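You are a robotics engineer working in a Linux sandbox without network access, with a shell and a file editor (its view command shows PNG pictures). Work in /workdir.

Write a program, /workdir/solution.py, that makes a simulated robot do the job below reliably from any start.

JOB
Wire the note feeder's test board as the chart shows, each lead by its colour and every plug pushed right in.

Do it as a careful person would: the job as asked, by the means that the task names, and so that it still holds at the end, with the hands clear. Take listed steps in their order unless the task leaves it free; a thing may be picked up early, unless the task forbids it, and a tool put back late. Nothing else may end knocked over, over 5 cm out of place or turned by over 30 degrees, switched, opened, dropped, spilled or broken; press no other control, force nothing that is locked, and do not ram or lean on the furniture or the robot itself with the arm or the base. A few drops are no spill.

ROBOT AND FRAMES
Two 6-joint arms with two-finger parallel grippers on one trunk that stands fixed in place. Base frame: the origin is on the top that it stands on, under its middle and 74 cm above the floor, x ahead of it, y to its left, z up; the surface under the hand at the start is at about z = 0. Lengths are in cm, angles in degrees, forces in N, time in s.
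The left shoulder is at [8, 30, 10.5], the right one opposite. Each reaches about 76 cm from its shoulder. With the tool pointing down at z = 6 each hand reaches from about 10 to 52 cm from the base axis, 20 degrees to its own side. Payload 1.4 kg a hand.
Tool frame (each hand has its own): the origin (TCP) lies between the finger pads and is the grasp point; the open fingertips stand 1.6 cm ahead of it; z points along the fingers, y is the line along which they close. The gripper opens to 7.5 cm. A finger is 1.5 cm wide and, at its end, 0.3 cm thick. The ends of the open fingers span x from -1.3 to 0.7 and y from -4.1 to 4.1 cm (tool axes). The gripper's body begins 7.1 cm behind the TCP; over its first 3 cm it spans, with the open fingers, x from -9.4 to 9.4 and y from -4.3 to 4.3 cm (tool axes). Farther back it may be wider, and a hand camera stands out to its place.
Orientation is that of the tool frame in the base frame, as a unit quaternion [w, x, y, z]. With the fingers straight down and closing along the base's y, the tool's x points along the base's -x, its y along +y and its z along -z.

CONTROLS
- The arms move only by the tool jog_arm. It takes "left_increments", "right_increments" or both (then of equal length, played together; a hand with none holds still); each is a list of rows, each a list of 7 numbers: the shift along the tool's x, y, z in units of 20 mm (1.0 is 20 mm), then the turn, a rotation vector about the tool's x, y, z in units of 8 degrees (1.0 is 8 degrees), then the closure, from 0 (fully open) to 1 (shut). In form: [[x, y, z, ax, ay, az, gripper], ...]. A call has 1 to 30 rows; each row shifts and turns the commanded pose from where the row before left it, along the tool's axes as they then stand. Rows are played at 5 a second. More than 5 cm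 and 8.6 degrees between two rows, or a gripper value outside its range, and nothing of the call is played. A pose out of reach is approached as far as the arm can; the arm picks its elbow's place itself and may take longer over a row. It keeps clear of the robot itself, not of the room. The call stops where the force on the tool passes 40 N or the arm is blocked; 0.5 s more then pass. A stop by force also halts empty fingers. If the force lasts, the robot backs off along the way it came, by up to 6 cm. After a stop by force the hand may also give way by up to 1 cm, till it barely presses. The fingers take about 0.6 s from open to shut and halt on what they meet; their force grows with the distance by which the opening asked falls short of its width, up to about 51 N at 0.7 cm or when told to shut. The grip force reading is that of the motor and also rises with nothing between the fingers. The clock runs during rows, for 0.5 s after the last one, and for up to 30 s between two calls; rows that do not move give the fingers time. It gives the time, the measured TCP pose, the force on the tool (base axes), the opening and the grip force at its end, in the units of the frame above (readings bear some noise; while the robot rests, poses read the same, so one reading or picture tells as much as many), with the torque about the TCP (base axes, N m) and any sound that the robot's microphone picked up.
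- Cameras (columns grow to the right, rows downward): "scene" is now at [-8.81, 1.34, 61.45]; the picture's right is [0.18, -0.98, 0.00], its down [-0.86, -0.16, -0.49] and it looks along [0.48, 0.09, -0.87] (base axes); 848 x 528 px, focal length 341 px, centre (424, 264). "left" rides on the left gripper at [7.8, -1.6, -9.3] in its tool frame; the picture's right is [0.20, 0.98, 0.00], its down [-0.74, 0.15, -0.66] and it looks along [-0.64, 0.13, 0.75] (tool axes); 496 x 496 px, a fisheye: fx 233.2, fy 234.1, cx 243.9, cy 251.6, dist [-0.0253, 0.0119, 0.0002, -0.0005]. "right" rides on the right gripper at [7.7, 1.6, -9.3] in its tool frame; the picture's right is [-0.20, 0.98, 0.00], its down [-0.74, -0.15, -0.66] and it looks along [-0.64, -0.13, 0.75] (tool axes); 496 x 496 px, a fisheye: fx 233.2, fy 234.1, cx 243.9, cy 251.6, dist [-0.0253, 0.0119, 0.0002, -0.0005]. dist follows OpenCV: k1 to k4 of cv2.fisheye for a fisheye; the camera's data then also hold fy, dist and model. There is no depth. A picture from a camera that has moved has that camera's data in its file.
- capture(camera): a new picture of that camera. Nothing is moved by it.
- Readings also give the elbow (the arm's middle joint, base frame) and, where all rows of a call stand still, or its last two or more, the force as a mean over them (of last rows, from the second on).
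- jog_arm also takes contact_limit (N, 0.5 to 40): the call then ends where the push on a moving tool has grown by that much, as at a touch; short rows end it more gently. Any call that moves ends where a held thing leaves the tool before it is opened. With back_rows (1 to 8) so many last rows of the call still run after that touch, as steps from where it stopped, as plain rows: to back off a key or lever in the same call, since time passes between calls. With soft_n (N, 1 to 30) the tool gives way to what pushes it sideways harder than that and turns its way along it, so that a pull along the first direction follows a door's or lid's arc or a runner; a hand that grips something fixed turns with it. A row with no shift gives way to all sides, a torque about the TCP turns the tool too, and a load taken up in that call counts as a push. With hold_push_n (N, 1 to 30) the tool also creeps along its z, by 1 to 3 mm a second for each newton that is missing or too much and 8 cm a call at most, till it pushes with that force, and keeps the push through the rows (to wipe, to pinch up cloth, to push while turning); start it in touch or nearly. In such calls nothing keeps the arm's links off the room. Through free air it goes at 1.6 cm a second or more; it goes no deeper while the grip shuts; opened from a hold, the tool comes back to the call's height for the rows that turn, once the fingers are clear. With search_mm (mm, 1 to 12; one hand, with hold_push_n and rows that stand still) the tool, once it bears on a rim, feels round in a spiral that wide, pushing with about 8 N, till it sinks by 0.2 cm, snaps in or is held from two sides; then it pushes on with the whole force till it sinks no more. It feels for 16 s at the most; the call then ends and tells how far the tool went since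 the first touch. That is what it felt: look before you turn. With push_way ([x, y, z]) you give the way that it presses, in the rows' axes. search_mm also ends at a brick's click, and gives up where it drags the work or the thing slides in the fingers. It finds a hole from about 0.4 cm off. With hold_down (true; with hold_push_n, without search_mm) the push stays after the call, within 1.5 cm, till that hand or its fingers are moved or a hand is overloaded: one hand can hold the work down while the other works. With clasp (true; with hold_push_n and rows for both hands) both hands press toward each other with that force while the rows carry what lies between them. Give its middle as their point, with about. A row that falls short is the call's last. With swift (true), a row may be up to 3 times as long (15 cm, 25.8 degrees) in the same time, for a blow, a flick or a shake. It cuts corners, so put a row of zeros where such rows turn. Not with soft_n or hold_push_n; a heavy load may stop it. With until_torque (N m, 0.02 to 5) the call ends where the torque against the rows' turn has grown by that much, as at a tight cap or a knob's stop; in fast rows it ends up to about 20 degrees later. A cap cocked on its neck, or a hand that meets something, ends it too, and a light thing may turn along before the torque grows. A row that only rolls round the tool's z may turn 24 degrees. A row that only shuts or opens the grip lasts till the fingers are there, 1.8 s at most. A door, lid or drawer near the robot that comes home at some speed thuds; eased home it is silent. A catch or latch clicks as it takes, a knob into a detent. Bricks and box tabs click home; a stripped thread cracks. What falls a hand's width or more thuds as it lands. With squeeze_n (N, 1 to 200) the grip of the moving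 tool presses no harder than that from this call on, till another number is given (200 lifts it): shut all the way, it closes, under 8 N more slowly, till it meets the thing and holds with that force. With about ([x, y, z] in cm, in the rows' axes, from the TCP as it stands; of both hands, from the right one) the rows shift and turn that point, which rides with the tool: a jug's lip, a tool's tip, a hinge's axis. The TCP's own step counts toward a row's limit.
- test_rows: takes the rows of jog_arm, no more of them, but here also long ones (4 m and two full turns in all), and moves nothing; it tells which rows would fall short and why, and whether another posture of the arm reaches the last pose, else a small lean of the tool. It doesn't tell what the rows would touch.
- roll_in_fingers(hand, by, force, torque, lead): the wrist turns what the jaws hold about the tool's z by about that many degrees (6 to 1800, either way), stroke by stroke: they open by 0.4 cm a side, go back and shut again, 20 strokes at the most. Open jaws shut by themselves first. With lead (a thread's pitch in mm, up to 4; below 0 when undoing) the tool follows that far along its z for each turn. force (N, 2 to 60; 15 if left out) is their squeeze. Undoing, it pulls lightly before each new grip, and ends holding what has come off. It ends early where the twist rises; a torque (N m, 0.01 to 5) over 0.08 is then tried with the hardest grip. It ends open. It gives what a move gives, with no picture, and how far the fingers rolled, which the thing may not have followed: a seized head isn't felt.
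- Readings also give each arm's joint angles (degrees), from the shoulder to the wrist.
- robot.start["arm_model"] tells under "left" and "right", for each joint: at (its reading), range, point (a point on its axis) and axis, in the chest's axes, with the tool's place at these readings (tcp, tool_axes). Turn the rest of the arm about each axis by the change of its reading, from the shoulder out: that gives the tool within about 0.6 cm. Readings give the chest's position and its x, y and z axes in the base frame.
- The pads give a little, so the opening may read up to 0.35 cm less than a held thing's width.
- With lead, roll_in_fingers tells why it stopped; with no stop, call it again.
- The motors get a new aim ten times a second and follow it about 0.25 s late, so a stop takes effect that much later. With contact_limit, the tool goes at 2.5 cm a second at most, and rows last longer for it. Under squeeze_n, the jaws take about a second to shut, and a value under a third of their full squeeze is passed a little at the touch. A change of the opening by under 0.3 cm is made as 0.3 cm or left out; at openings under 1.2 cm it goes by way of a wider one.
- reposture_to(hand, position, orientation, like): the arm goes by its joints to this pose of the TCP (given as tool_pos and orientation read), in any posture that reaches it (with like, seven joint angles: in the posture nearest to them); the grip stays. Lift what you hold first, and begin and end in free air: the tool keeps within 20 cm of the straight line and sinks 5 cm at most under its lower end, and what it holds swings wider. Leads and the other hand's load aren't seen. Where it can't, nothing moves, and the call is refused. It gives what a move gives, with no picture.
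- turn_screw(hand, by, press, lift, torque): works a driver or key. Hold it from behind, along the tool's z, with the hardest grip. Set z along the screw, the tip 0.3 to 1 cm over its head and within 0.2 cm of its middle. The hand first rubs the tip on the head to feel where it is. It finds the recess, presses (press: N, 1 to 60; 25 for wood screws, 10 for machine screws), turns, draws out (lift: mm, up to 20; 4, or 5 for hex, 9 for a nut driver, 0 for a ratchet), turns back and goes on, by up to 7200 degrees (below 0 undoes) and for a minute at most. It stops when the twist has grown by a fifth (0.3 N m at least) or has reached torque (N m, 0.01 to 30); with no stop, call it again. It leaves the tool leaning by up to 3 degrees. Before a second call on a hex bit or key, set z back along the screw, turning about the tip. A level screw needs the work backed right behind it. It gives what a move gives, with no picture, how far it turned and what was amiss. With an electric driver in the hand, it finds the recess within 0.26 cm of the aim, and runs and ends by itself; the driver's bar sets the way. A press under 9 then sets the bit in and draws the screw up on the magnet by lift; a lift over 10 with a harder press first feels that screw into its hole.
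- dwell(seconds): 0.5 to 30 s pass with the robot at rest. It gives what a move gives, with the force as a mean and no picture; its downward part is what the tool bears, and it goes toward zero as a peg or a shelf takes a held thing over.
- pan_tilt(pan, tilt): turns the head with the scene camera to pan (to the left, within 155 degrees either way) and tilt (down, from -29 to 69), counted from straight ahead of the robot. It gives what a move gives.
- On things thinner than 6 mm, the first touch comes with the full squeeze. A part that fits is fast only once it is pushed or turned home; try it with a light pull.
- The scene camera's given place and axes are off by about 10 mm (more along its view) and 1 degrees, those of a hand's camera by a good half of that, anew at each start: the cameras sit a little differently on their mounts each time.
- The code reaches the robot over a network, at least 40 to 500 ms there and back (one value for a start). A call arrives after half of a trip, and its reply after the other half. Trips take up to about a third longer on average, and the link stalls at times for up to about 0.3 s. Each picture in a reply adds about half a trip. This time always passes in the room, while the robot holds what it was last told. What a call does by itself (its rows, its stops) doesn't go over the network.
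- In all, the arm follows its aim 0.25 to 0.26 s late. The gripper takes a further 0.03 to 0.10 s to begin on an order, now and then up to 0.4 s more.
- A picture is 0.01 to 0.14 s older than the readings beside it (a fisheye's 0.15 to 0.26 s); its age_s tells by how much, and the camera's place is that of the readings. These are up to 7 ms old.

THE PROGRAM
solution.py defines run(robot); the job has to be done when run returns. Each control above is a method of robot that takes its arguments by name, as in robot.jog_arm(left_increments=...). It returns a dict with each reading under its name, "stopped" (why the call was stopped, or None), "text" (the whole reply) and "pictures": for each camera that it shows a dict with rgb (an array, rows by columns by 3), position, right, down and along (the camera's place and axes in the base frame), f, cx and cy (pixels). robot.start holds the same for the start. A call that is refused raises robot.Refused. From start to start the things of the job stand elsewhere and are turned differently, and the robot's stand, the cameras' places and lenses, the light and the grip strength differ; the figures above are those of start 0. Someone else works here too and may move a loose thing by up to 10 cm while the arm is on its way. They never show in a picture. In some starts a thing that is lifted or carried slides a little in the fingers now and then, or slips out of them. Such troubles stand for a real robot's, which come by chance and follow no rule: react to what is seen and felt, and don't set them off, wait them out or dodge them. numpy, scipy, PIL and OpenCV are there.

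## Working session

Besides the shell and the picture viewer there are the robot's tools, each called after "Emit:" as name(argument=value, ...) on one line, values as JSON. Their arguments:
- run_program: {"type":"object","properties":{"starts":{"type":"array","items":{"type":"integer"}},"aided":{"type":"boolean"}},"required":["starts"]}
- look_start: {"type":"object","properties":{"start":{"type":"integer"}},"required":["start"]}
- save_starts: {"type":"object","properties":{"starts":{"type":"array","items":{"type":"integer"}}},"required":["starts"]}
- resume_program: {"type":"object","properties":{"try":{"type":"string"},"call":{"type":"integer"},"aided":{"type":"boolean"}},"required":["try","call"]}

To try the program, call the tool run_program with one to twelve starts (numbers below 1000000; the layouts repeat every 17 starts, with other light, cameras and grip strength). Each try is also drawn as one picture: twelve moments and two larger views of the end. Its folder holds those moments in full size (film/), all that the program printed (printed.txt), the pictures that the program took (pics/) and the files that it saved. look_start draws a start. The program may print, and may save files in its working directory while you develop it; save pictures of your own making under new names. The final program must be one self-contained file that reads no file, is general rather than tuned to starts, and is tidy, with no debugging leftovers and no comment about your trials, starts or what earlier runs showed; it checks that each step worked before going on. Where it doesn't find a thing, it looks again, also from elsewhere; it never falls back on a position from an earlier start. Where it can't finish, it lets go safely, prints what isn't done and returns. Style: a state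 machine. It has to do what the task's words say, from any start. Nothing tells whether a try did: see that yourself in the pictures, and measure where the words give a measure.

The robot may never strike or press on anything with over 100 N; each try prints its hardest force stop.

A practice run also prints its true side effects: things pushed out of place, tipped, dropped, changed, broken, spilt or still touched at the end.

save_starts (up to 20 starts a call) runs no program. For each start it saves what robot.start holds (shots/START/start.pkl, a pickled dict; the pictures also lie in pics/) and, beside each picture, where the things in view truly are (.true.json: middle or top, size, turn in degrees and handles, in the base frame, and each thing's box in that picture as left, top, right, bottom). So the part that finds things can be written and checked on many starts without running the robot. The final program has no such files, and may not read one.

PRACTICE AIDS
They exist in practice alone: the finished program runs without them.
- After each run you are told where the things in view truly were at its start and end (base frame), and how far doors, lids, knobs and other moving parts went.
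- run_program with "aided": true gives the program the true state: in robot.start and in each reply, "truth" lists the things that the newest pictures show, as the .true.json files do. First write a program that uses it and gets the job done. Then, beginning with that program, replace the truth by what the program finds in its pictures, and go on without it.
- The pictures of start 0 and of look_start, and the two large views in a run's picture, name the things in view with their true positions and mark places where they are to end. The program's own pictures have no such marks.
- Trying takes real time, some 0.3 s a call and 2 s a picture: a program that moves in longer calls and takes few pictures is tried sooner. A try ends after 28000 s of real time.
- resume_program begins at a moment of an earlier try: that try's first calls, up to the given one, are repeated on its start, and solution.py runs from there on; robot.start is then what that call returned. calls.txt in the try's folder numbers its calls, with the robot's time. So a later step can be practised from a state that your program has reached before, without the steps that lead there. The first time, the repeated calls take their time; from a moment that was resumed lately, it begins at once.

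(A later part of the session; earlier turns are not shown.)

```bash
cd /workdir; sed -n 420,770p src/g_job.py
```

```text
        room, left = self.room, self.left
        if not pin_is_free(left.load):
            return self.fetch
        if room.leash is None and room.board.local(self.trailing)[0] < BOARD_HALF[0]:
            hole = room.board.socket("MOTOR +")
            self.lay_out(self.free_spot(hole), hole)
        wish = np.minimum(room.board.point(26, 5, 20), (33, math.inf, math.inf))
        if room.leash is not None:
            wish = at_height(room.leash + 14 * unit(at_height(wish - room.leash, 0)), 24)
            if at_height(left.pose()[0] - room.leash, 0) @ (wish - room.leash) < 0:
                room.travel(left, self.lifted(room.leash, 26, left.base - room.leash), speed=12.0, rest=0)
        for offset in sorted(RANDOM.normal(0, 1.3, (1200, 5)), key=np.linalg.norm):
            centre = wish + offset[:3] * (5, 5, 2)
            axis = heading(yaw_of(centre - left.base) - 57 + 10 * offset[3])
            up = turn(axis * math.radians(48 + 8 * offset[4])) @ UP
            if self.handover_fits(centre, axis, up):
                self.station = centre, axis, up
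                note("  station", centre, yaw_of(axis), up, offset)  #D
                room.travel(left, left.posture(*self.handover_poses(*self.station)[0]), speed=10.0, rest=3)
                return self.clamp
        return self.fetch

    def clamp(self):
        """Take the pin with the right hand."""
        left, right = self.left, self.right
        self.check_load(left)
        if not pin_is_free(left.load):
            return self.fetch
        held = left.load.out_of(*left.pose())
        closing = np.cross(left.pose()[1][:, 1], held.axis)
        closing *= np.sign(closing @ self.station[2])
        plug = held.copy().loosen(0.3, 2)
        note("    left belief", plug.centre, plug.axis, "truth", true_plug(self, plug))  #D

        def pose(back):
            return holding(PIN_GRASP, plug.centre, plug.axis, closing, back)

        right.opening = 2.2
        far = next((back for back in (8, 6) if right.solve(*pose(back)) is not None), 4.5)
        self.room.travel(right, right.posture(*pose(far)), speed=18.0, rest=0)
        for back in (4.0, 1.8):
            right.settle(*pose(back), within=0.3)
            plug = observe(right.look(), self.colour, plug.loosen(0.08, 1), left.solids()) or plug
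            note("    right belief", plug.centre, plug.axis)  #D
        back = 0.0
        for _ in range(3):
            right.grip(1.6)
            right.settle(*pose(back))
            right.look()  #D
            right.grip(0.0)
            note("    clamped", right.width, right.force, left.force)  #D
            if PIN_WIDTHS[0] < right.width < PIN_WIDTHS[1]:
                right.load = PIN_GRASP.copy()
                self.plug = held.loosen(0.2, 4).square_to(right.pose()[1][:, 1])
                return self.regrasp
            back += 0.5 if right.width > PIN_WIDTHS[1] else -0.35
        right.grip(2.2)
        raise Setback("the right hand does not get hold of the pin")

    def regrasp(self):
        """Let go with the left hand and take the body again from behind."""
        left, right, plug = self.left, self.right, self.plug.copy()
        up = right.pose()[1][:, 1]
        left.let_go(2.8, 5.0)
        self.again = self.regrasp

        def pose(grasp, back):
            return holding(grasp, plug.centre, plug.axis, -np.cross(up, plug.axis), back)

        for grasp, back in ((top_grasp(1, 20), 4.5), (REAR_GRASP, 4.0), (REAR_GRASP, 1.5)):
            if grasp is not REAR_GRASP and left.solve(*pose(grasp, back)) is None:
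                continue
            if back > 3:
                self.room.travel(left, left.posture(*pose(grasp, back)), rest=3)
            else:
                left.settle(*pose(grasp, back), within=0.2)
            plug = self.sight(left, plug.loosen(0.1, 2).square_to(up), right.solids())
        left.settle(*pose(REAR_GRASP, 0))
        self.take_body(left, plug)
        self.again = self.approach
        self.park(right, withdraw=True)
        self.check_load(left)
        return self.approach

    # ---- plugging in

    def upright(self, tip, grasp=None, back=0.0):
        """The left hand's pose with the held pin pointing down at this point."""
        return holding(grasp or self.left.load, tip + PLUG_TIP * UP, -UP, self.closing, back)

    def choose_side(self, hole, grasp, far_end):
        """Choose from which side the left hand works at this socket: with room, a view of the hole, and the
        cord's far end away from the camera, which must not come under an arch."""
        room, left, options = self.room, self.left, []
        cord = at_height(far_end - hole, 0) / max(1.0, math.dist(far_end, hole))
        for yaw in range(0, 360, 10):
            self.closing = np.cross(heading(yaw), UP)
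            deep = left.solve(*self.upright(hole - PIN_LENGTH * UP, grasp), margin=12)
            high = left.solve(*self.upright(hole + 4 * UP, grasp), margin=3)
            if deep is not None and high is not None and room.cord_slack(left, high, left.load) > 0:
                p, R = left.pose(deep)
                points = p + hand_points(2.4) @ R.T
                gap = min(room.clearance(points, but=self.socket).min(), (room.fixed_clearance(points).min() - 2) / 3)
                camera = left.camera_pose(deep)[0]
                sight = np.linspace(hole, camera + PIN_LENGTH * UP, 20)[3:]
                score = (min(gap, 1.0) + 3 * min(room.clearance(sight, but=self.socket).min(), 1.0)
                         + 0.3 * min(room.cord_slack(left, np.linspace(left.q, high, 20), left.load).min(), 0.0)
                         - 0.5 * heading(yaw) @ cord + min(left.chain.margin(high), 16) / 20
                         + 0.6 * min(room.headroom(camera) - 2.5, 0.0)
                         - sum(ramp(self.closing @ tried, 0.7, 0.9) for tried in self.sides_tried))
                if gap > 0.3:
                    options.append((score, self.closing))
        if not options:
            raise Setback(f"the left hand cannot get at socket {self.socket}")
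        self.closing = max(options, key=lambda option: option[0])[1]

    def approach(self):
        """Bring the pin over its socket: from above the arches, or in low so that a loose end stays on the table."""
        room, left = self.room, self.left
        self.socket = self.first_socket()
        hole = room.board.socket(self.socket)
        if room.leash is None:
            spot = self.free_spot(hole)
            self.choose_side(hole, left.load, spot)
            self.lay_out(spot, hole, np.cross(UP, self.closing))
            entries = [hole + 9 * unit(at_height(spot - hole, 0)) + 4.5 * UP]
        else:
            self.choose_side(hole, left.load, room.leash)
            entries = [at_height(hole, z) for z in range(22, 11, -2) if math.dist(left.pose()[0][:2], hole[:2]) > 10]
        self.sides_tried.append(self.closing)
        for tip in entries:
            q = left.solve(*self.upright(tip), margin=3)
            if q is not None and room.cord_slack(left, q, left.load) > 0.5:
                room.travel(left, q, speed=10.0, rest=0)
                break
        note("  approach", yaw_of(np.cross(UP, self.closing)) - room.board.yaw, np.degrees(left.posture(*self.upright(hole + 4 * UP))))  #D
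        room.travel(left, left.posture(*self.upright(hole + 4 * UP)), speed=10.0, rest=3)
        return self.insert

    def insert(self):
        """Touch the block beside the socket, see from there where the hole is, and set the pin into it."""
        left, board = self.left, self.room.board
        view = self.check_load(left)
        if self.room.follow_board(view):
            raise Setback("the board has been moved")
        rings = self.room.rings(view, board)
        if self.socket not in rings:
            raise Setback(f"socket {self.socket} is not seen where it was")
        hole = self.hole = view.hit(rings[self.socket], BLOCK_TOP)
        note("    hole", hole - board.socket(self.socket))  #D
        if math.dist(hole, board.socket(self.socket)) > 0.45:
            self.room.board = board.fitted(view, rings)
        away = unit(at_height(hole - view.p, 0))
        aim = hole + board.axes @ (math.copysign(0.8, away @ board.axes[:, 0]), 0.4 * away @ board.axes[:, 1], 0)
        if self.peck(aim) > 0.4:
            raise Setback(f"the pin met nothing beside socket {self.socket}")
        drift = self.see_miss(level=True) - (aim - hole)
        for along, across in PECKS:
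            aim = hole + along * away + across * np.cross(UP, away) - drift
            if self.peck(aim) > 0.25:
                if self.cord_in_way():
                    raise Setback(f"a cord lies under the plug at socket {self.socket}")
                return self.seat
            drift += 0.55 * (self.see_miss() - (aim - hole) - drift)
        raise Setback(f"the pin does not enter socket {self.socket}")

    def peck(self, aim):
        """Lower the pin lightly on this point, each joint coming the same way each time; gives how deep it got."""
        left = self.left
        high, low, deep = (left.need(*self.upright(aim + z * UP)) for z in (1.6, 0.6, -0.4))
        way = np.where(deep - high > math.radians(-0.2), 1, -1)
        lag = way * (JOINT_FRICTION + JOINT_PLAY)
        start = low - way * np.maximum(abs(low - high), math.radians(1.3))
        path = [high - lag, start - lag, start - lag, low + lag, deep + lag, deep + lag + left.give(deep, -2.5 * UP)]
        if not left.follow(path, speed=3.0, rest=2):
            raise Setback(f"the left arm was stopped over socket {self.socket}")
        note("    peck", aim - self.hole, "depth", BLOCK_TOP - left.place(left.load.tip)[2], left.force, "truth", true_tip(self))  #D
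        return BLOCK_TOP - left.place(left.load.tip)[2]

    def see_miss(self, level=False):
        """By how much the pin, standing on the block, is seen to miss the hole; level takes its length from that."""
        left = self.left
        view = left.look()
        seen = observe(view, self.colour, left.load.copy().loosen(0.1, 3).out_of(*left.pose()))
        if seen is None or seen.axis[2] > -cosd(9):
            raise Setback("the plug is not seen upright over its socket")
        tip, ring = view.hit(view.project(seen.tip), BLOCK_TOP), find_ring(view, self.hole, 0.4)
        if level:
            seen.centre += tip - seen.tip
            left.load = seen.into(*left.pose())
        note("    miss", tip - (self.hole if ring is None else view.hit(ring, BLOCK_TOP)), ring is not None, "tilt", np.degrees(seen.axis[:2]), "truth", true_tip(self))  #D
        return tip - (self.hole if ring is None else view.hit(ring, BLOCK_TOP))

    def cord_in_way(self):
        """Whether a loose cord is seen on the block so near the socket that the plug would pinch it."""
        view = self.left.look()
        facing = yaw_of(view.p - self.hole)
        arc = self.hole + 1.05 * np.array([[heading(facing + angle) for angle in range(-120, 121, 5)]])
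        note("    cord", view.tag, {colour: round(float(view.sample(view.hue(colour), arc).max()), 2) for colour in self.todo})  #D
        return any(view.sample(view.hue(colour), arc).max() > 0.85 for colour in self.todo)

    def push(self):
        """Push the held plug down, a little harder row by row, and ease off; gives how far it went."""
        left = self.left
        start = left.place(left.load.tip)
        hole = at_height(start, BLOCK_TOP)
        mouth = left.need(*self.upright(hole))
        for force in range(6, 46, 4):
            depth = min(BLOCK_TOP - left.place(left.load.tip)[2] + 0.3, PIN_LENGTH + 0.1)
            q = left.need(*self.upright(hole - depth * UP))
            moved = left.follow([left.lead(q, mouth) + left.give(q, -force * UP)], speed=3.0)
            note("    push", force, moved, left.place(left.load.tip) - hole, left.force)  #D
            if not moved or left.force[2] > FIRM_PUSH:
                break
        left.follow([left.reading], speed=3.0, rest=2)
        note("    eased", left.place(left.load.tip) - hole, left.force, "advance", start[2] - left.place(left.load.tip)[2])  #D
        return start[2] - left.place(left.load.tip)[2]

    def seat(self):
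        """Push the plug home, letting it right itself between pushes, till it goes no farther."""
        left = self.left
        self.push()
        self.room.seated[self.socket], self.unchecked, self.sides_tried = self.todo.pop(0), list(SOCKETS), []
        if self.trailing is not None:
            self.lying[self.colour] = [Plug(self.hole + 21 * unit(self.trailing - self.hole), UP)]
        with contextlib.suppress(Setback):        # if the plug is not gripped again, check sees what became of it
            for _ in range(3):
                plug = Plug(left.place(left.load.centre), -UP)
                left.grip(1.8)
                left.look()  #D
                note("    truth", true_tip(self))  #D
                self.take_body(left, plug)
                if self.push() < 0.17:
                    break
        left.let_go()
        return self.check

    def unseat(self):
        """Put the socket in work back on the list."""
        self.todo.insert(0, self.room.seated.pop(self.socket))
        self.home.discard(self.socket)
        self.lying[self.colour] = [Plug(self.hole, UP)]
        self.room.leash = self.room.anchor(self.colour)

    def standing(self, view):
        """The plug that this view shows standing in the socket in work, or None."""
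        block = self.hole + box((-1, 1), (-1, 1), (-2, -0.15))
        belief = Plug(self.hole + (PLUG_FACE + 0.3) * UP, -UP, 0.06, 1).loosen(0.4, 0, UP)
        plug = observe(view, self.colour, belief, [block])
        return plug if plug and plug.quality > 0.18 else None

    def views_of_socket(self):
        """Slanting pictures of the socket in work: from where the left hand is, then from other sides."""
        left = self.left
        sight = self.hole - left.camera_pose(left.q)[0]
        if np.linalg.norm(sight) < 32 and -0.85 < unit(sight)[2] < -0.4:
            left.wait()
            yield left.look()
        left.rise(CLEAR_HEIGHT)
        for q in self.room.viewpoints(left, self.hole, 17, 30, steepest=0.82)[0][:4]:
            self.room.travel(left, q, rest=3)
            yield left.look()

    def check(self):
        """See whether the plug is right in; one that stands proud is pushed again, one that is gone is sought."""
        gaps = []
        for view in self.views_of_socket():
            plug = self.standing(view)
            note("    check", view.tag, self.socket, plug and (plug.at(PLUG_FACE) - self.hole, plug.quality), "truth", true_tip(self))  #D
            if plug:
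                self.plug = plug
                gaps.append(plug.at(PLUG_FACE)[2] - BLOCK_TOP)
                if np.mean(gaps) < HOME_GAPS[self.socket in self.home]:
                    self.home.add(self.socket)
                    self.failures = 0
                    self.left.rise(CLEAR_HEIGHT)
                    return self.find
            elif self.room.follow_board(view):
                self.hole = self.room.board.socket(self.socket)
                return self.check
            elif find_ring(view, self.hole, 0.5, least=0.85) is not None:
                gaps = []
                break
        if not gaps:
            self.unseat()
            raise Setback(f"no plug is seen standing in socket {self.socket}")
        self.home.discard(self.socket)
        self.retakes[self.socket] += 1
        return self.retake if self.retakes[self.socket] <= MOST_RETAKES else self.find

    def retake(self):
        """Take hold again of a plug that stands part way in."""
        left, plug = self.left, self.plug
        self.choose_side(self.hole, REAR_GRASP, self.hole)
        left.opening = 2.4
        self.room.travel(left, left.posture(*self.upright(plug.tip, REAR_GRASP, 4.0)), rest=3)
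        for back in (1.5, 0.0):
            plug = self.sight(left, plug.loosen(0.08, 1))
            left.settle(*self.upright(plug.tip, REAR_GRASP, back), within=0.12)
        self.take_body(left, plug)
        self.unseat()
        self.again = self.approach
        return self.seat

    def inspect(self):
        """When all is in, look once more at each plug."""
        doubtful = [name for name in SOCKETS if name not in self.home and self.retakes[name] <= MOST_RETAKES]
        if not self.unchecked and not doubtful:
            return None
        self.socket = (self.unchecked or doubtful).pop()
        self.colour, self.hole = self.room.seated[self.socket], self.room.board.socket(self.socket)
        self.room.leash = self.trailing = None
        return self.check

    # ---- when a step has failed, and at the end

    def clear_hands(self, keeper=None):
        for arm in (self.right, self.left):
            if arm is not keeper:
                self.park(arm, withdraw=True)

    def recover(self):
        """Part the hands; try the step again with the plug in hand, or lay it down and begin anew."""
        for arm in (self.left, self.right):
            arm.wait()
        keeper = self.keeper()
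        self.clear_hands(keeper)
        if keeper is None:
            return self.survey if self.todo is None else self.find
        keeper.rise(CORD_TOP + 2)
        return self.again if self.failures % 2 else self.fetch

    def finish(self):
        """Leave the hands empty and clear, and tell what is not done."""
        for step in (self.recover, self.fetch, self.clear_hands):
            try:
                step()
            except (Setback, self.robot.Refused) as trouble:
                print(f"finish: {trouble}")
        missing = [name for name in SOCKETS if name not in self.home]
        print(f"Not done: no plug was seen right in at {', '.join(missing)}." if missing else "All eight plugs are in.")


def run(robot):
    Job(robot).run()
```

```bash
cd /workdir; cat src/e_room.py src/f_plug.py
```

```text
# -------------------------------------------------------------------------- room and travel

# What stands on the board, as (u, v, half size along u, half size along v, top).
FIXTURES = ([(0, 0, *BOARD_HALF, BOARD_TOP), (-8.3, 7.7, 3, 2.2, 5), (7.8, 7.7, 4, 2.2, 6.1),
             (-8.3, -7.5, 2, 1.8, 5), (8, -7.5, 2, 2, 5)]
            + [(u, v, *BLOCK_HALF, BLOCK_TOP) for u, v in BLOCKS])
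FIXTURE_COLOURS = [("blue", "black"), ("yellow", "black"), ("red", "black"), ("black",)]
SEATED_TOP = 8.4
CORD_TOP = 12.0                                   # a cord rises straight from its plug up to here ...
ARCH_TOP, ARCH_SWAY, ARCH_BULGE = 19.0, 7.5, 2.5  # ... and with both plugs in it arches so high, aside and beyond them
LEASH = 21.0                                      # how far a cord may span between the bends at its two plugs


class Room:
    """What the hands have to keep clear of, and ways for them to travel."""

    def __init__(self, board, chart, arms):
        self.board, self.chart, self.arms = board, chart, arms
        self.posts = [(np.zeros(2), 6.0, 70.0)] + [(arm.base[:2], 7.0, 21.0) for arm in arms]
        self.seated = {}                          # socket name: colour of the plug in it
        self.leash = None                         # where the held plug's cord is anchored, if it is

    def fixed_clearance(self, points):
        """Distance from each point to the chart, the walls and the robot's posts."""
        u, v, z = np.moveaxis(self.chart.local(points), -1, 0)
        gaps = [np.maximum(np.maximum(abs(u) - 22, 0.9 * (0.45 * z - v) - 1.5), z - 28), 17 - v, points[..., 1] - WALL]
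        gaps += [np.maximum(np.linalg.norm(points[..., :2] - axis, axis=-1) - radius, z - top)
                 for axis, radius, top in self.posts]
        return np.min(gaps, 0)

    def clearance(self, points, cords=False, but=None):
        """Distance from each point to the nearest obstacle, but for the plug in one socket; with cords, those too."""
        size = (2, 2, CORD_TOP) if cords else (0.6, 0.6, SEATED_TOP)
        plugs = [(*SOCKETS[name], *size) for name in self.seated if name != but]
        u, v, z = np.moveaxis(self.board.local(points), -1, 0)
        gaps = [np.maximum(np.maximum(abs(u - bu) - du, abs(v - bv) - dv), z - top)
                for bu, bv, du, dv, top in FIXTURES + plugs]
        return np.min([z, self.fixed_clearance(points), *gaps], 0)

    def anchor(self, colour):
        """Where the cord of this colour rises from a seated plug, if it does."""
        sockets = [self.board.socket(name) for name, tint in self.seated.items() if tint == colour]
        return at_height(sockets[0], SEATED_TOP) if sockets else None

    def lookalikes(self, colour):
        """The fixtures and seated plugs that have this colour too, as solids."""
        boxes = [fixture for fixture, tints in zip(FIXTURES[1:], FIXTURE_COLOURS) if colour in tints]
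        boxes += [(*SOCKETS[name], 0.7, 0.7, SEATED_TOP) for name, tint in self.seated.items() if tint == colour]
        return [self.board.centre + box((u - du, u + du), (v - dv, v + dv), (BOARD_TOP, top)) @ self.board.axes.T
                for u, v, du, dv, top in boxes]

    def resting_place(self, eye, sight):
        """Where a plug seen along this line lies on the table, the board or a block; None if it is in their sides."""
        line = eye + np.outer((eye[2] - np.array([BLOCK_TOP, BOARD_TOP, 0]) - PLUG_RADIUS) / -sight[2], sight)
        level = 0 if self.board.beyond_blocks(line[0]) < 0 else 1 if self.board.beyond(line[1]) < 0 else 2
        return line[level] if self.clearance(np.linspace(eye, line[level], 40)).min() > 0.1 else None

    def may_lie_at(self, point, colour):
        """Whether a loose plug of this colour can be at this point."""
        anchor = self.anchor(colour)
        return (min(math.dist(point[:2], axis) for axis, _, _ in self.posts) > 11
                and (anchor is None or 2.5 < math.dist(point[:2], anchor[:2]) < CORD_LENGTH + 2))

    def rest_on_ground(self, plug):
        """Take in that a plug whose front is seen about as low as it can lie does lie there."""
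        place, radius = (PLUG_TIP, 0.15) if plug.axis[2] < -0.3 else (PLUG_FACE, PLUG_RADIUS)
        lowest = radius + (BOARD_TOP if self.board.beyond(plug.at(place)) < 0 else 0.0)
        return plug.learn(place, UP, lowest * UP, 0.1) if plug.at(place)[2] < lowest + 0.4 else plug

    def rings(self, view, board):
        """The empty sockets that this view shows about where they would be with this pose of the board."""
        return find_rings(view, board, RING_REACH, [name for name in SOCKETS if name not in self.seated])

    def follow_board(self, view):
        """Whether this view shows that the board has been moved; if so, its new pose is taken over.

        A part of the board can match in the wrong place, so the sockets have to bear the new pose out.
        """
        board = self.board
        seen, score = locate_board(view, board.centre, 13, board.yaw + np.arange(-30, 31, 1.5))
        _, unmoved = locate_board(view, board.centre, 0.6, board.yaw + np.arange(-1, 2))
        note("    board", score, unmoved, seen and board.local(seen.centre))  #D
        if score > max(0.25, 1.05 * unmoved):
            rings = self.rings(view, seen)
            gain = len(rings) - len(self.rings(view, board))
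            if gain > 0 or gain == 0 and score > max(0.35, 2 * unmoved):
                self.board = seen.fitted(view, rings)
                note("    moved", gain, board.local(self.board.centre))  #D
        return self.board is not board

    def cord_slack(self, arm, q, grasp):
        """By how much the cord of a plug in this grasp is neither taut nor wound round the fingers at q.

        From a plug that is held from behind, the cord leaves between the fingers on the side away from the camera.
        """
        if self.leash is None or grasp is None:
            return np.full(q.shape[:-1], math.inf)
        p, R = arm.pose(q)
        anchor = np.einsum("...i,...ij->...j", self.leash - p, R) - grasp.rear
        chord = anchor + 2 * R[..., 2, :] + 3 * grasp.axis
        bend = np.arccos(-unit(chord) @ grasp.axis)
        span = np.linalg.norm(chord, axis=-1) + 1.5 * (bend - np.sin(bend))
        unwound = 0.45 * np.abs(anchor[..., 1]) - anchor @ np.cross((0, 1, 0), grasp.axis) - 0.5
        return np.minimum(LEASH - span, unwound if grasp.axis[2] > 0.7 else math.inf)

    def gap(self, arm, q, other_hand=None):
        """Distance of the hand from all else at q; other_hand is a search tree of that one's outline."""
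        points = arm.outline(q)
        gaps = self.clearance(points, cords=True)
        if other_hand is not None:
            gaps = np.minimum(gaps, other_hand.query(points, distance_upper_bound=9)[0])
        return gaps.min(-1)

    def headroom(self, points):
        """Distance from each point to the spaces in which the cords of finished leads arch."""
        local, gaps = self.board.local(points), [np.full(points.shape[:-1], math.inf)]
        for colour in COLOURS:
            ends = np.array([SOCKETS[name] for name, tint in self.seated.items() if tint == colour])
            if len(ends) == 2:
                span = np.abs(ends[0] - ends[1])
                half = np.r_[np.maximum(span / 2 + ARCH_BULGE, ARCH_SWAY - span), ARCH_TOP]
                gaps.append((np.abs(local - np.r_[ends.mean(0), 0]) - half).max(-1))
        return np.min(gaps, 0)

    def route(self, arm, goal, gap, headroom):
        """Joint vectors by way of which the arm gets to goal with a slack cord and so much room, or None.

        Near an end that has less room, less is asked; the arches count only if both ends are out of them.
        """
        other_hand = cKDTree(next(other for other in self.arms if other is not arm).outline())

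        def leeway(q):
            return np.stack([self.gap(arm, q, other_hand), self.cord_slack(arm, q, arm.load),
                             self.headroom(arm.outline(q)).min(-1)], -1)

        ends = [(end, leeway(end)) for end in (arm.q, goal)]
        least = gap, 0.0, headroom if all(there[2] > -1.5 for _, there in ends) else -math.inf

        def free(q):
            wanted = np.min([np.abs(q - end).max(1, keepdims=True) / 0.1 + there for end, there in ends], 0)
            return (leeway(q) > np.minimum(wanted, least) - 0.3).all(1)

        def passable(a, b):
            return free(np.linspace(a, b, 3 + int(np.abs(b - a).max() / 0.05))).all()

        if passable(arm.q, goal):
            return []
        trees = [[[arm.q]], [[goal]]]             # the ways known from either end
        for spread in np.linspace(0.08, 0.45, 12):
            stops = RANDOM.normal(arm.q + RANDOM.uniform(0, 1, (400, 1)) * (goal - arm.q), spread)
            for stop in stops[(arm.chain.margin(stops) > 3) & free(stops)][:60]:
                ways = [min(tree, key=lambda way: math.dist(way[-1], stop) + 0.15 * len(way)) for tree in trees]
                joined = [passable(way[-1], stop) for way in ways]
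                if all(joined):
                    path = [*ways[0], stop, *ways[1][::-1]]
                    for i in range(len(path) - 2, 0, -1):
                        if passable(path[i - 1], path[i + 1]):
                            del path[i]
                    return path[1:-1]
                for tree, way in itertools.compress(zip(trees, ways), joined):
                    tree.append([*way, stop])
        return None

    def travel(self, arm, goal, **options):
        for gap, headroom in ((2.5, 1.0), (1.8, -2.0), (1.2, -math.inf)):
            via = self.route(arm, goal, gap, headroom)
            if via is not None:
                return arm.go(goal, via, **options)
        raise Setback(f"no free way for the {arm.name} arm")

    def viewpoints(self, arm, target, near, far, steepest=1.0):
        """Joint vectors that give the hand camera a free view of target, and the lines of sight."""
        low, high = np.radians([(-40, -40, 36, -40, 35, -112), (40, 75, 150, 84, 145, 112)])
        postures, sights = np.empty((0, 6)), np.empty((0, 3))
        for _ in range(5):
            q = RANDOM.uniform(low, high, (50000, 6))
            q[:, 0] += math.radians(yaw_of(target - arm.base)) * arm.chain.axes[0, 2]
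            p, R = arm.camera_pose(q)
            sight, distance = unit(target - p), np.linalg.norm(target - p, axis=1)
            local = np.einsum("ni,nij->nj", sight, R)
            good = (near < distance) & (distance < far) & (local[:, 1] < -0.25) & (local[:, 2] > cosd(42))
            good &= (-steepest < sight[:, 2]) & (sight[:, 2] < -0.55)
            q, sight = q[good][:400], sight[good][:400]
            good = (self.gap(arm, q) > 2.5) & (self.headroom(arm.outline(q)).min(-1) > 0) & (arm.chain.margin(q) > 3)
            postures, sights = np.vstack([postures, q[good]]), np.vstack([sights, sight[good]])
            if len(postures) > 20:
                break
        return postures, sights


# ------------------------------------------------------------------------------------- plugs

# Along a plug's axis, counted from the middle of its body toward the pin.
PLUG_TIP, PLUG_FACE, PLUG_SHOULDER, PLUG_REAR = 2.65, 1.25, -1.25, -2.35
PLUG_RADIUS = 0.6
CORD_LENGTH = 28.5

# Points of the outline: place on the axis, radius, angle from the side toward the pin's end,
# and whether the body's colour ends there.
HALF_OUTLINE = ([(place, PLUG_RADIUS, 0, 1) for place in np.linspace(-1.05, 1.05, 7)]
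                + [(-1.55, 0.41, 0, 1), (-1.85, 0.36, 0, 1), (-2.15, 0.31, 0, 1), (-2.6, 0.18, 0, 1)]
                + [(PLUG_FACE, PLUG_RADIUS - 0.02, angle, 1) for angle in (30, 42, 54, 66)]
                + [(PLUG_SHOULDER, PLUG_RADIUS - 0.02, -28, 1)]
                + [(1.75, 0.2, 0, 0), (1.95, 0.2, 0, 0), (2.15, 0.2, 0, 0), (2.35, 0.17, 0, 0), (2.55, 0.13, 0, 0),
                   (PLUG_TIP, 0.1, 75, 0)])
OUTLINE = np.vstack([np.array(HALF_OUTLINE) * (1, 1, -1, 1) + (0, 0, 180, 0), HALF_OUTLINE])


class Plug:
    """What is known of a plug's pose: middle of the body, way of the pin, and their covariance."""

    def __init__(self, centre, axis, shift=0.0, swing=0.0):
        self.centre, self.axis, self.doubt = np.array(centre, float), unit(axis), np.zeros((6, 6))
        self.quality = 0.0                        # how plainly its last picture showed it
        self.loosen(shift, swing)

    def at(self, place):
        return self.centre + place * self.axis

    @property
    def tip(self):
        return self.at(PLUG_TIP)

    @property
    def rear(self):
        return self.at(PLUG_REAR)

    def loosen(self, shift, swing, way=None):
        """Allow for a further shift (along way, if given) and a further swing in degrees."""
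        self.doubt[:3, :3] += shift ** 2 * (np.eye(3) if way is None else np.outer(way, way))
        self.doubt[3:, 3:] += math.radians(swing) ** 2 * (np.eye(3) - np.outer(self.axis, self.axis))
        return self

    def out_of(self, p, R):
        """This pose, given in the frame p, R, as seen from outside it."""
        plug, both = Plug(p + R @ self.centre, R @ self.axis), np.kron(np.eye(2), R)
        plug.doubt = both @ self.doubt @ both.T
        return plug

    def into(self, p, R):
        return self.out_of(-R.T @ p, R.T)

    def copy(self):
        return self.out_of(np.zeros(3), np.eye(3))

    def learn(self, place, way, point, error):
        """Take in that this place of the axis lies level with point, measured along way."""
        row = np.r_[way, place * way]
        gain = self.doubt @ row / (row @ self.doubt @ row + error ** 2)
        change = gain * (way @ (point - self.at(place)))
        self.centre, self.axis = self.centre + change[:3], unit(self.axis + change[3:])
        self.doubt = self.doubt - np.outer(gain, row @ self.doubt)
        return self

    def between_pads(self):
        """Take in that the body lies midway between the pads of the tool in whose frame it is given."""
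        for place in (-1, 1):
            self.learn(place, np.array([0.0, 1, 0]), np.zeros(3), 0.05)
        return self

    def square_to(self, way):
        """Take in that the axis is square to this way, within a degree or so."""
        return self.learn(100.0, way, self.centre, 2.0)


def holding(grasp, centre, axis, closing, back=0.0):
    """The tool pose so far back from holding a plug as grasp at this centre and axis, the pads closing that way."""
    R = frame(axis, closing) @ frame(grasp.axis, np.array([0.0, 1, 0])).T
    return centre - R @ grasp.centre - back * R[:, 2], R


def outline(view, poses):
    """For each pose (centre and axis) the points of its outline in this view, and the outward way at each."""
    centres, axes = poses[:, None, :3], unit(poses[:, None, 3:])
    sight = unit(centres - view.p)
    across = unit(np.cross(axes, sight))
    along, rim, end_on = np.cross(sight, across), np.cross(axes, across), (axes * sight).sum(-1, keepdims=True)
    place, radius, angle, _ = OUTLINE.T[..., None]
    cos, sin = np.cos(np.radians(angle)), np.sin(np.radians(angle))
    points = centres + place * axes + radius * (cos * across + sin * np.sign(end_on) * rim)
    return points, unit(cos * (np.abs(end_on) + 0.15) * across + sin * along)


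def exposed(view, pose, screens):
    """Which points of the outline neither the plug's own body nor a hand nor these solids hide."""
    points = outline(view, pose[None])[0][0]
    plug = Plug(pose[:3], pose[3:])
    sides = [unit(np.cross(plug.axis, plug.centre - view.p))]
    sides.append(np.cross(plug.axis, sides[0]))
    body = np.array([plug.at(place) + PLUG_RADIUS * (cosd(angle) * sides[0] + sind(angle) * sides[1])
                     for place in (PLUG_FACE, PLUG_SHOULDER) for angle in range(0, 360, 30)])
    thin = OUTLINE[:, 1] < 0.5
    inner = points + 0.2 * (plug.at(OUTLINE[:, :1]) - points)
    return view.sees(inner, screens) & ~(thin & view.crosses(points, body, 0.05, 1.1))


def outline_fit(view, colour, poses):
    """For each pose and each point of its outline: the colour inside and outside, and the edge's strength."""
    points, ways = outline(view, poses)
    pixels = view.project(points)
    outward = unit(view.project(points + 0.05 * ways) - pixels)

    def read(image, *offsets):
        where = np.float32([pixels + offset * outward for offset in offsets])
        return np.mean([cv2.remap(image, w[..., 0], w[..., 1], cv2.INTER_LINEAR) for w in where], 0)

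    hue, coloured = view.hue(colour), OUTLINE[:, 3]
    where = np.float32(2 * pixels + 0.5)
    xx, xy, yy = np.moveaxis(cv2.remap(view.edges(), where[..., 0], where[..., 1], cv2.INTER_LINEAR), -1, 0)
    x, y = outward[..., 0], outward[..., 1]
    return coloured * read(hue, -1.2, -3.0), coloured * read(hue, 1.6, 3.2), xx * x * x + 2 * xy * x * y + yy * y * y


def outline_scores(view, colour, poses, seen):
    inside, outside, edge = outline_fit(view, colour, poses)
    return (inside - outside + 0.8 * edge) @ seen / len(OUTLINE)


def observe(view, colour, belief, screens=()):
    """The belief improved by this picture, or None if the plug is not seen there."""
    random = np.random.default_rng(0)
    start = np.r_[belief.centre, belief.axis]
    prior = belief.copy().loosen(0.08, 3).doubt + 1e-6 * np.eye(6)
    mean, spread, penalty = start, 1.5 * prior, np.linalg.inv(prior) / 120
    for count in [1500] + [300] * 9:
        seen = exposed(view, mean, screens)
        poses = random.multivariate_normal(mean, spread, count, method="eigh")
        scores = outline_scores(view, colour, poses, seen) - ((poses - start) @ penalty * (poses - start)).sum(1)
        best = poses[np.argsort(scores)[-30:]]
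        mean, spread = best[-15:].mean(0), 0.75 * np.cov(best.T) + 0.25 * spread * (count < 1000)
    (inside,), (outside,), (edge,) = outline_fit(view, colour, mean[None])
    fit, belief, body = Plug(mean[:3], mean[3:]), belief.copy(), seen * OUTLINE[:, 3]
    filled, framed, sharp = (share @ body / max(body.sum(), 8) for share in (inside, inside - outside, edge))
    note("    observe", view.tag, colour, np.array([filled, framed, sharp]), int(seen.sum()), fit.centre - belief.centre, np.degrees(np.cross(belief.axis, fit.axis)))  #D
    keep_fit(view, belief, fit, screens, colour, seen)  #D
    if filled * sharp < 0.1:
        return None
    weights = seen * edge * (inside - outside + 0.5)
    for place, way, weight in zip(OUTLINE[:, 0], outline(view, mean[None])[1][0], weights):
        if weight > 0.1:
            belief.learn(place, way, fit.at(place), 0.08 / math.sqrt(weight))
    belief.quality = framed * sharp * min(1.0, seen.sum() / 30)
    return belief


def likeness(view, colour, poses):
    """How much each pose looks like a loose plug: its outline, a filled body, a cord behind and a bright pin ahead."""
    def along(image, first, last):
        places = np.linspace(first, last, 6)[:, None]
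        return view.sample(image, poses[:, None, :3] + places * poses[:, None, 3:]).mean(1)

    hue, level = view.hue(colour), view.logs()[0]
    gleam = ramp(along(level, 1.7, 2.5) - along(level, -1.1, 1.1), 0.0, 0.6)
    end_on = np.abs((unit(poses[:, :3] - view.p) * poses[:, 3:]).sum(1))
    return (outline_scores(view, colour, poses, np.ones(len(OUTLINE))) + 0.5 * along(hue, -1.1, 1.1) + 0.15 * gleam
            + 0.2 * along(hue, -2.4, -3.6) - 0.35 * along(hue, 2.7, 4.0) - ramp(end_on, 0.65, 1.0))


def spot_plugs(view, colour, room):
    """The loose plugs of this colour that lie in view, the plainest first."""
    screens = room.lookalikes(colour)
    hue = view.hue(colour) * view.clear() * (1 - view.hidden(screens))
    thick = cv2.GaussianBlur(hue, (0, 0), 2.5) - 0.7 * cv2.GaussianBlur(hue, (0, 0), 10)
    rows, columns = np.nonzero((thick > 0.3) & (thick == ndimage.maximum_filter(thick, 13)))
    guesses = []
    for i in np.argsort(-thick[rows, columns])[:40]:
        sight = view.ray((columns[i], rows[i]))
        centre = room.resting_place(view.p, sight) if sight[2] < -0.6 else None
        if centre is not None and room.may_lie_at(centre, colour):
            slopes = [(0, 0), (-30, 0.9)] if room.board.beyond(centre) < 6 else [(0, 0)]
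            poses = np.array([[*(centre + rise * sight / sight[2] + shift * axis), *axis]
                              for pitch, rise in slopes for yaw in range(0, 360, 10)
                              for axis in [heading(yaw, pitch)] for shift in np.arange(-0.8, 0.9, 0.2)])
            scores = likeness(view, colour, poses) + 0.15 * poses[:, 5]
            guesses.append((scores.max(), poses[scores.argmax()]))
    found = []
    for _, pose in sorted(guesses, key=lambda guess: -guess[0])[:6]:
        if all(math.dist(pose[:3], other.centre) > 1.0 for other in found):
            guess = Plug(pose[:3], pose[3:], 0.3, 14).loosen(0.5, 0, unit(pose[:3] - view.p))
            guess.learn(PLUG_FACE, UP, guess.at(PLUG_FACE), 0.1).learn(PLUG_REAR, UP, guess.rear, 0.5)
            plug = observe(view, colour, guess, screens)
            if plug and all(math.dist(plug.centre, other.centre) > 1.0 for other in found):
                plug.quality = likeness(view, colour, np.r_[plug.centre, plug.axis][None])[0]
                keep_cand(view, colour, plug, screens)  #D
                found.append(plug)
    return sorted((plug for plug in found if plug.quality > 1.2), key=lambda plug: -plug.quality)
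```

```bash
cd /workdir; cat src/c_view.py src/d_board.py
```

```text
# ----------------------------------------------------------------------------------- cameras

TABLE_COLOUR = np.array([4.65, 0.0, 0.18])        # in the terms of View.logs, under plain light


class View:
    """A picture with its camera; a hand camera's pose comes from the arm's calibration."""

    def __init__(self, picture, arm=None):
        self.rgb = picture["rgb"]
        self.focal = np.array([picture["f"], picture.get("fy", picture["f"])])
        self.centre = np.array([picture["cx"], picture["cy"]])
        self.dist = picture["dist"] if picture.get("model") == "fisheye" else None
        self.p = np.array(picture["position"], float)
        self.R = Rotation.from_matrix(np.column_stack([picture[k] for k in ("right", "down", "along")])).as_matrix()
        self.arm, self.cache = arm, {}
        self.tag = picture.get('tag')  #D
        if arm:
            tool = self.R @ arm.mount[1].T
            reading = arm.chain.inverse(self.p - tool @ arm.mount[0], tool, arm.reading)
            arm.track(arm.reading if reading is None else reading)
            self.q, self.width = arm.q, arm.width
            self.update()

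    def update(self):
        self.p, self.R = self.arm.camera_pose(self.q)
        self.cache.pop("clear", None)

    def bend(self, angle):
        return 1 + sum(k * angle ** (2 * i + 2) for i, k in enumerate(self.dist))

    def project(self, points):
        local = (points - self.p) @ self.R
        if self.dist is None:
            return local[..., :2] / np.maximum(local[..., 2:], 1e-3) * self.focal + self.centre
        radius = np.maximum(np.linalg.norm(local[..., :2], axis=-1, keepdims=True), 1e-9)
        angle = np.minimum(np.arctan2(radius, local[..., 2:]), 1.5)
        return local[..., :2] / radius * angle * self.bend(angle) * self.focal + self.centre

    def ray(self, pixels):
        flat = (np.asarray(pixels, float) - self.centre) / self.focal
        if self.dist is None:
            return unit(np.concatenate([flat, np.ones_like(flat[..., :1])], -1)) @ self.R.T
        radius = np.maximum(np.linalg.norm(flat, axis=-1, keepdims=True), 1e-9)
        angle = radius
        for _ in range(5):
            angle = radius / self.bend(angle)
        return np.concatenate([flat / radius * np.sin(angle), np.cos(angle)], -1) @ self.R.T

    def hit(self, pixels, z):
        """Where the rays through these pixels meet the level z."""
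        ray = self.ray(pixels)
        return self.p + ray * (z - self.p[2]) / ray[..., 2:]

    def sample(self, image, points):
        where = self.project(points).astype(np.float32)
        return cv2.remap(image, where[..., 0], where[..., 1], cv2.INTER_LINEAR)

    def level(self, image, centre, reach, step):
        """The image as seen from above on the level of centre; rows run along y, columns along x."""
        return self.sample(image, level_grid(centre, reach, step))

    def cached(self, key, make):
        if key not in self.cache:
            self.cache[key] = make()
        return self.cache[key]

    def logs(self):
        """Log brightness of green, and the log ratios red to green and green to blue."""
        def make():
            red, green, blue = cv2.split(np.log(cv2.GaussianBlur(self.rgb.astype(np.float32), (0, 0), 0.6) + 8))
            cast = np.float32(self.arm.cast if self.arm else 0).reshape(-1, 1, 1)
            return np.array([green, red - green, green - blue]) - cast
        return self.cached("logs", make)

    def colour_cast(self):
        """How far the table, the least red of the large things in view, is from its plain colour."""
        logs = self.logs()[:, self.clear() > 0]
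        logs = logs[:, (logs[0] > 4) & (logs[2] > -0.05)]
        return np.median(logs[:, logs[1] < np.percentile(logs[1], 3) + 0.07], 1) - TABLE_COLOUR

    def hue(self, colour):
        """For each pixel, from 0 to 1, how much it has this lead colour."""
        def make():
            level, rg, gb = self.logs()
            if colour == "red":
                return ramp(rg - 0.5 * gb, 0.15, 0.75)
            if colour == "yellow":
                return ramp(gb - np.abs(rg), 0.38, 1.1)
            if colour == "blue":
                return ramp(-rg - gb, -0.1, 0.6)
            not_green = cv2.GaussianBlur(rg - 0.42 * gb, (0, 0), 0.7)
            grey = ramp(np.hypot(rg - 0.12, gb - 0.17), 0.36, 0.22)
            return ramp(not_green, -0.04, 0.03) * ramp(level, 4.65, 4.2) * grey
        return self.cached(colour, make)

    def edges(self):
        """At twice the size, the colour gradient's products xx, xy and yy, as shares of the strongest nearby."""
        def make():
            large = cv2.resize(self.rgb.astype(np.float32), None, fx=2, fy=2, interpolation=cv2.INTER_CUBIC)
            dy, dx = np.gradient(cv2.GaussianBlur(large, (0, 0), 1.0), axis=(0, 1))
            products = np.dstack([(a * b).sum(2) for a, b in ((dx, dx), (dx, dy), (dy, dy))])
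            return products / (cv2.dilate(products[..., 0] + products[..., 2], np.ones((5, 5))) + 8)[..., None]
        return self.cached("edges", make)

    def crosses(self, points, solid, margin, until):
        """Whether the lines of sight to these points enter the convex solid before that share of their length."""
        faces = ConvexHull(solid).equations
        rate = (points - self.p) @ faces[:, :3].T
        share = (margin - faces[:, :3] @ self.p - faces[:, 3]) / np.where(rate == 0, 1e-9, rate)
        return np.where(rate < 0, share, 0.0).max(1) < np.where(rate < 0, until, share).min(1).clip(None, until)

    def own_solids(self):
        p, R = self.arm.pose(self.q)
        return [p + solid @ R.T for solid in gripper_solids(self.width)]

    def sees(self, points, screens=()):
        """Whether these points lie in the picture, hidden neither by the camera's own hand nor by the screens."""
        free = np.linalg.norm(self.project(points) - self.centre, axis=1) < 0.49 * self.rgb.shape[1]
        for solids, margin in ((self.own_solids(), 0.0), (screens, 0.1)):
            for solid in solids:
                free &= ~self.crosses(points, solid, margin, 0.98)
        return free

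    def hidden(self, solids, border=0):
        """Mask of the pixels that these convex solids cover, widened by so many pixels."""
        mask = np.zeros(self.rgb.shape[:2], np.uint8)
        for corners in solids:
            edges = np.array([np.linspace(a, b, 5) for a, b in itertools.combinations(corners, 2)])
            cv2.fillConvexPoly(mask, cv2.convexHull(self.project(edges.reshape(-1, 3)).round().astype(np.int32)), 1)
        return cv2.dilate(mask, np.ones((2 * border + 1, 2 * border + 1), np.uint8))

    def clear(self):
        """1 where the picture shows the room, 0 on the camera's own gripper and outside its lens."""
        def make():
            if self.arm is None:
                return np.ones(self.rgb.shape[:2], np.float32)
            own = self.hidden(self.own_solids(), 1)
            rows, columns = np.indices(own.shape)
            lens = np.hypot(columns - self.centre[0], rows - self.centre[1]) < 0.495 * own.shape[1]
            return (lens & (own == 0)).astype(np.float32)
        return self.cached("clear", make)


def level_grid(centre, reach, step):
    ticks = np.arange(-round(reach / step), round(reach / step) + 1) * step
    x, y = np.meshgrid(ticks, ticks)
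    return centre + np.stack([x, y, 0 * x], -1)


def peak(scores):
    """Row and column of the highest score, to a fraction of a cell; None at the border."""
    j, i = np.unravel_index(scores.argmax(), scores.shape)
    if not (0 < j < scores.shape[0] - 1 and 0 < i < scores.shape[1] - 1):
        return None
    lines = scores[j - 1:j + 2, i], scores[j, i - 1:i + 2]
    return np.array([j, i]) + [(a - c) / min(2 * (a + c - 2 * b), -1e-9) for a, b, c in lines]


# --------------------------------------------------------------------------- board and chart

BOARD_HALF = np.array([18.0, 10.5])
BOARD_TOP = 2.7
BLOCK_HALF = np.array([5.15, 1.3])
BLOCK_TOP = 4.7
BLOCKS = [(u, v) for v in (3, -3) for u in (-9, 9)]
SOCKETS = {"BATTERY +": (-11, 3), "BATTERY -": (-7, 3), "MOTOR -": (7, 3), "MOTOR +": (11, 3),
           "SWITCH IN": (-11, -3), "SWITCH OUT": (-7, -3), "BUTTON IN": (7, -3), "BUTTON OUT": (11, -3)}
RING_RADIUS = 0.62
RING_REACH = 1.2                                  # how far from its place a socket is sought
COLOURS = ("red", "yellow", "black", "blue")


class Board:
    """The board's pose: u runs to its right, v to its far side."""

    def __init__(self, x, y, yaw):
        self.centre, self.yaw = np.array([x, y, 0.0]), yaw
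        self.axes = np.column_stack([heading(yaw), heading(yaw + 90), UP])

    def point(self, u, v, z=0.0):
        return self.centre + self.axes @ (u, v, z)

    def local(self, points):
        return (points - self.centre) @ self.axes

    def socket(self, name):
        return self.point(*SOCKETS[name], BLOCK_TOP)

    def moved(self, change):
        return Board(*(np.r_[self.centre[:2], self.yaw] + change))

    def fitted(self, view, rings):
        """This pose set right by the socket rings that the view shows at these pixels."""
        seen = {name: view.hit(pixel, BLOCK_TOP) for name, pixel in rings.items()}

        def misses(change):
            return np.concatenate([change / 8] + [self.moved(change).socket(name) - seen[name] for name in seen])

        return self.moved(least_squares(misses, np.zeros(3)).x)

    def beyond(self, points):
        """How far points lie outside the board's outline; below 0 over the board."""
        return (np.abs(self.local(points)[..., :2]) - BOARD_HALF).max(-1)

    def beyond_blocks(self, points):
        local = self.local(points)[..., None, :2]
        return (np.abs(local - BLOCKS) - BLOCK_HALF).max(-1).min(-1)


def locate_board(view, centre, reach, yaws):
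    """Match the orange top and the four white blocks; gives the best pose and a score up to 1."""
    step, half = 0.3, 23.1
    _, rg, gb = view.logs()
    warmth = np.clip(rg + gb, 0.05, 0.9)
    seen = view.level(warmth, centre, reach + 15, 1.0)[view.level(view.clear(), centre, reach + 15, 1.0) > 0.9]
    if seen.size < 100 or seen.std() < 0.005:
        return None, 0.0
    divide = seen.mean()
    for _ in range(5):
        divide = (seen[seen >= divide].mean() + seen[seen <= divide].mean()) / 2
    orange = np.clip((warmth - divide) / (0.3 * divide), -1, 1) * view.clear()
    maps = [view.level(orange, at_height(centre, z), reach + half, step) for z in (BOARD_TOP, BLOCK_TOP)]
    grid, best = level_grid(np.zeros(3), half, step), (-1.0, None)
    for yaw in yaws:
        board = Board(0, 0, yaw)
        edge, block = board.beyond(grid), board.beyond_blocks(grid)
        score = 0
        for image, (plus, minus) in zip(maps, (((edge < 0) & (edge > -2), (edge > 0) & (edge < 2)),
                                               ((block > 0.3) & (block < 1.8), block < 0))):
            pattern = (plus / plus.sum() - minus / minus.sum()).astype(np.float32)
            score = score + cv2.matchTemplate(image, pattern, cv2.TM_CCORR) / 4
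        j, i = np.unravel_index(score.argmax(), score.shape)
        if score[j, i] > best[0]:
            x, y, _ = level_grid(centre, reach, step)[j, i]
            best = float(score[j, i]), Board(x, y, yaw)
    return best[1], best[0]


def find_ring(view, where, reach, least=0.75):
    """The pixel of the socket ring within reach of this place, if one matches at least so well."""
    step, half = 0.04, 0.88
    radius = np.linalg.norm(level_grid(np.zeros(3), half, step), axis=-1)
    pattern = ramp(radius, RING_RADIUS - 0.06, RING_RADIUS + 0.06).astype(np.float32)
    green = view.level(view.rgb[..., 1].astype(np.float32), where, reach + half, step)
    scores = cv2.matchTemplate(green, pattern, cv2.TM_CCOEFF_NORMED)
    cell = peak(scores)
    if cell is None or scores.max() < least:
        return None
    point = where + step * np.r_[cell[::-1] - scores.shape[0] // 2, 0]
    return view.project(point) if view.level(view.clear(), point, half, 0.2).min() > 0.5 else None


def find_rings(view, board, reach, names=SOCKETS):
    found = {name: find_ring(view, board.socket(name), reach) for name in names}
    return {name: pixel for name, pixel in found.items() if pixel is not None}


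def fingertip_points(view):
    p, R = view.arm.pose(view.q)
    return p + np.array([FINGER_APEX + (0, side * (view.width / 2 + APEX_INSET), 0) for side in (-1, 1)]) @ R.T


def find_fingertips(views):
    """Pixels of the two fingertips, which stay dark and in place while the room behind them changes; or None."""
    bright = np.percentile([view.rgb[..., 1] for view in views], 90, axis=0).astype(np.float32)
    expected = views[0].project(fingertip_points(views[0]))
    left, top = expected.mean(0).round().astype(int) - (100, 45)
    window = cv2.resize(bright[top:top + 110, left:left + 200], None, fx=4, fy=4, interpolation=cv2.INTER_CUBIC)
    labels, _ = ndimage.label(window < (np.percentile(window[-40:], 10) + np.percentile(window, 65)) / 2)
    found, sizes = np.unique(labels[-1][labels[-1] > 0], return_counts=True)
    tips = []
    for label in found[np.argsort(sizes)[-2:]]:
        rows, columns = np.nonzero(labels == label)
        tips.append((columns[rows <= rows.min() + 5].mean(), rows.min()))
    tips = (np.array(sorted(tips)) - 1.5) / 4 + (left, top)
    return tips if len(tips) == 2 and (np.ptp(tips - expected, axis=0) < (18, 6)).all() else None


def calibrate(arm, sightings, fingertips, board, move_board):
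    """Fit the arm's errors (and the board's pose) to the rings seen; gives the board and the misses in pixels."""
    count, first = len(arm.errors), sightings[0][0]

    def unpack(x):
        arm.errors = x[:count] * arm.SPREAD
        return board.moved(x[count:]) if move_board else board

    def misses(x):
        placed, out = unpack(x), []
        for view, rings in sightings:
            view.update()
            out.append(view.project(np.array([placed.socket(name) for name in rings])) - list(rings.values()))
        return np.vstack(out)

    def residuals(x):
        miss = misses(x) / 0.7
        tips = (first.project(fingertip_points(first)) - fingertips) / 0.2
        return np.r_[(miss / (1 + (miss ** 2).sum(1, keepdims=True) / 6) ** 0.3).ravel(), tips.ravel(), x[:count]]

    x = least_squares(residuals, np.r_[arm.errors / arm.SPREAD, np.zeros(3 * move_board)], max_nfev=25).x
    return unpack(x), np.linalg.norm(misses(x), axis=1)


def fit_arm(arm, views, board, move_board):
    """Calibrate the arm from these views of the board; gives the board's pose.

    At first the board is sought anew in each view; every fit brings more of the views into agreement.
    """
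    fingertips = find_fingertips(views)
    if fingertips is None:
        raise Setback(f"the {arm.name} camera did not show its fingertips")
    for sought, reach, least in ((True, 1.5, 4), (True, 1.5, 4), (True, 1.0, 3), (False, 0.5, 2), (False, 0.5, 2)):
        sightings = []
        for view in views:
            view.update()
            pose = locate_board(view, board.centre, 7, board.yaw + np.arange(-10, 11, 2))[0] if sought else board
            rings = find_rings(view, pose, reach) if pose else {}
            if len(rings) >= least:
                sightings.append((view, rings))
        if not sightings:
            raise Setback(f"the {arm.name} camera did not show the sockets")
        board, misses = calibrate(arm, sightings, fingertips, board, move_board)
        note("  pass", arm.name, len(sightings), len(misses), np.median(misses))  #D
    note("  calibrated", arm.name, len(sightings), len(misses), np.sqrt(np.mean(misses ** 2)), arm.errors)  #D
    if len(sightings) < 0.75 * len(views) or np.median(misses) > 1.2:
        raise Setback(f"the {arm.name} camera's views of the sockets do not agree")
    return board


def read_chart(view):
    """The sockets of each lead's colour and the pose of the chart's foot, or None."""
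    level, rg, gb = view.logs()
    discs = np.float32([[(0.502 + u / 36, 0.5 - v / 12.8) for u, v in SOCKETS.values()]])
    for warmth in np.arange(0.3, 0.75, 0.05):
        for outline in cv2.findContours(np.uint8(rg + gb > warmth), cv2.RETR_LIST, cv2.CHAIN_APPROX_SIMPLE)[0]:
            hull = cv2.convexHull(outline)
            panel = np.float32(cv2.approxPolyDP(hull, 0.02 * cv2.arcLength(hull, True), True)[:, 0])
            if len(panel) != 4 or cv2.contourArea(outline) < max(4000, 0.9 * cv2.contourArea(panel)):
                continue
            panel = panel if cv2.contourArea(panel, True) > 0 else panel[::-1]
            panel = np.roll(panel, -panel.sum(1).argmin(), 0)
            to_picture = cv2.getPerspectiveTransform(np.float32([(0, 0), (1, 0), (1, 1), (0, 1)]), panel)
            wiring = {colour: [] for colour in COLOURS}
            for name, (x, y) in zip(SOCKETS, cv2.perspectiveTransform(discs, to_picture)[0].round().astype(int)):
                shares = {colour: view.hue(colour)[y, x] for colour in COLOURS if colour != "black"}
                around = level[max(0, y - 8):y + 9, max(0, x - 8):x + 9]
                shares["black"] = 0.5 * (level[y, x] < np.median(around) - 0.5)
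                if max(shares.values()) >= 0.5:
                    wiring[max(shares, key=shares.get)].append(name)
            if all(len(ends) == 2 for ends in wiring.values()):
                right, left = view.hit(panel[2:], 1.4)
                return wiring, Board(*(left + right)[:2] / 2, yaw_of(right - left))
    return None
```

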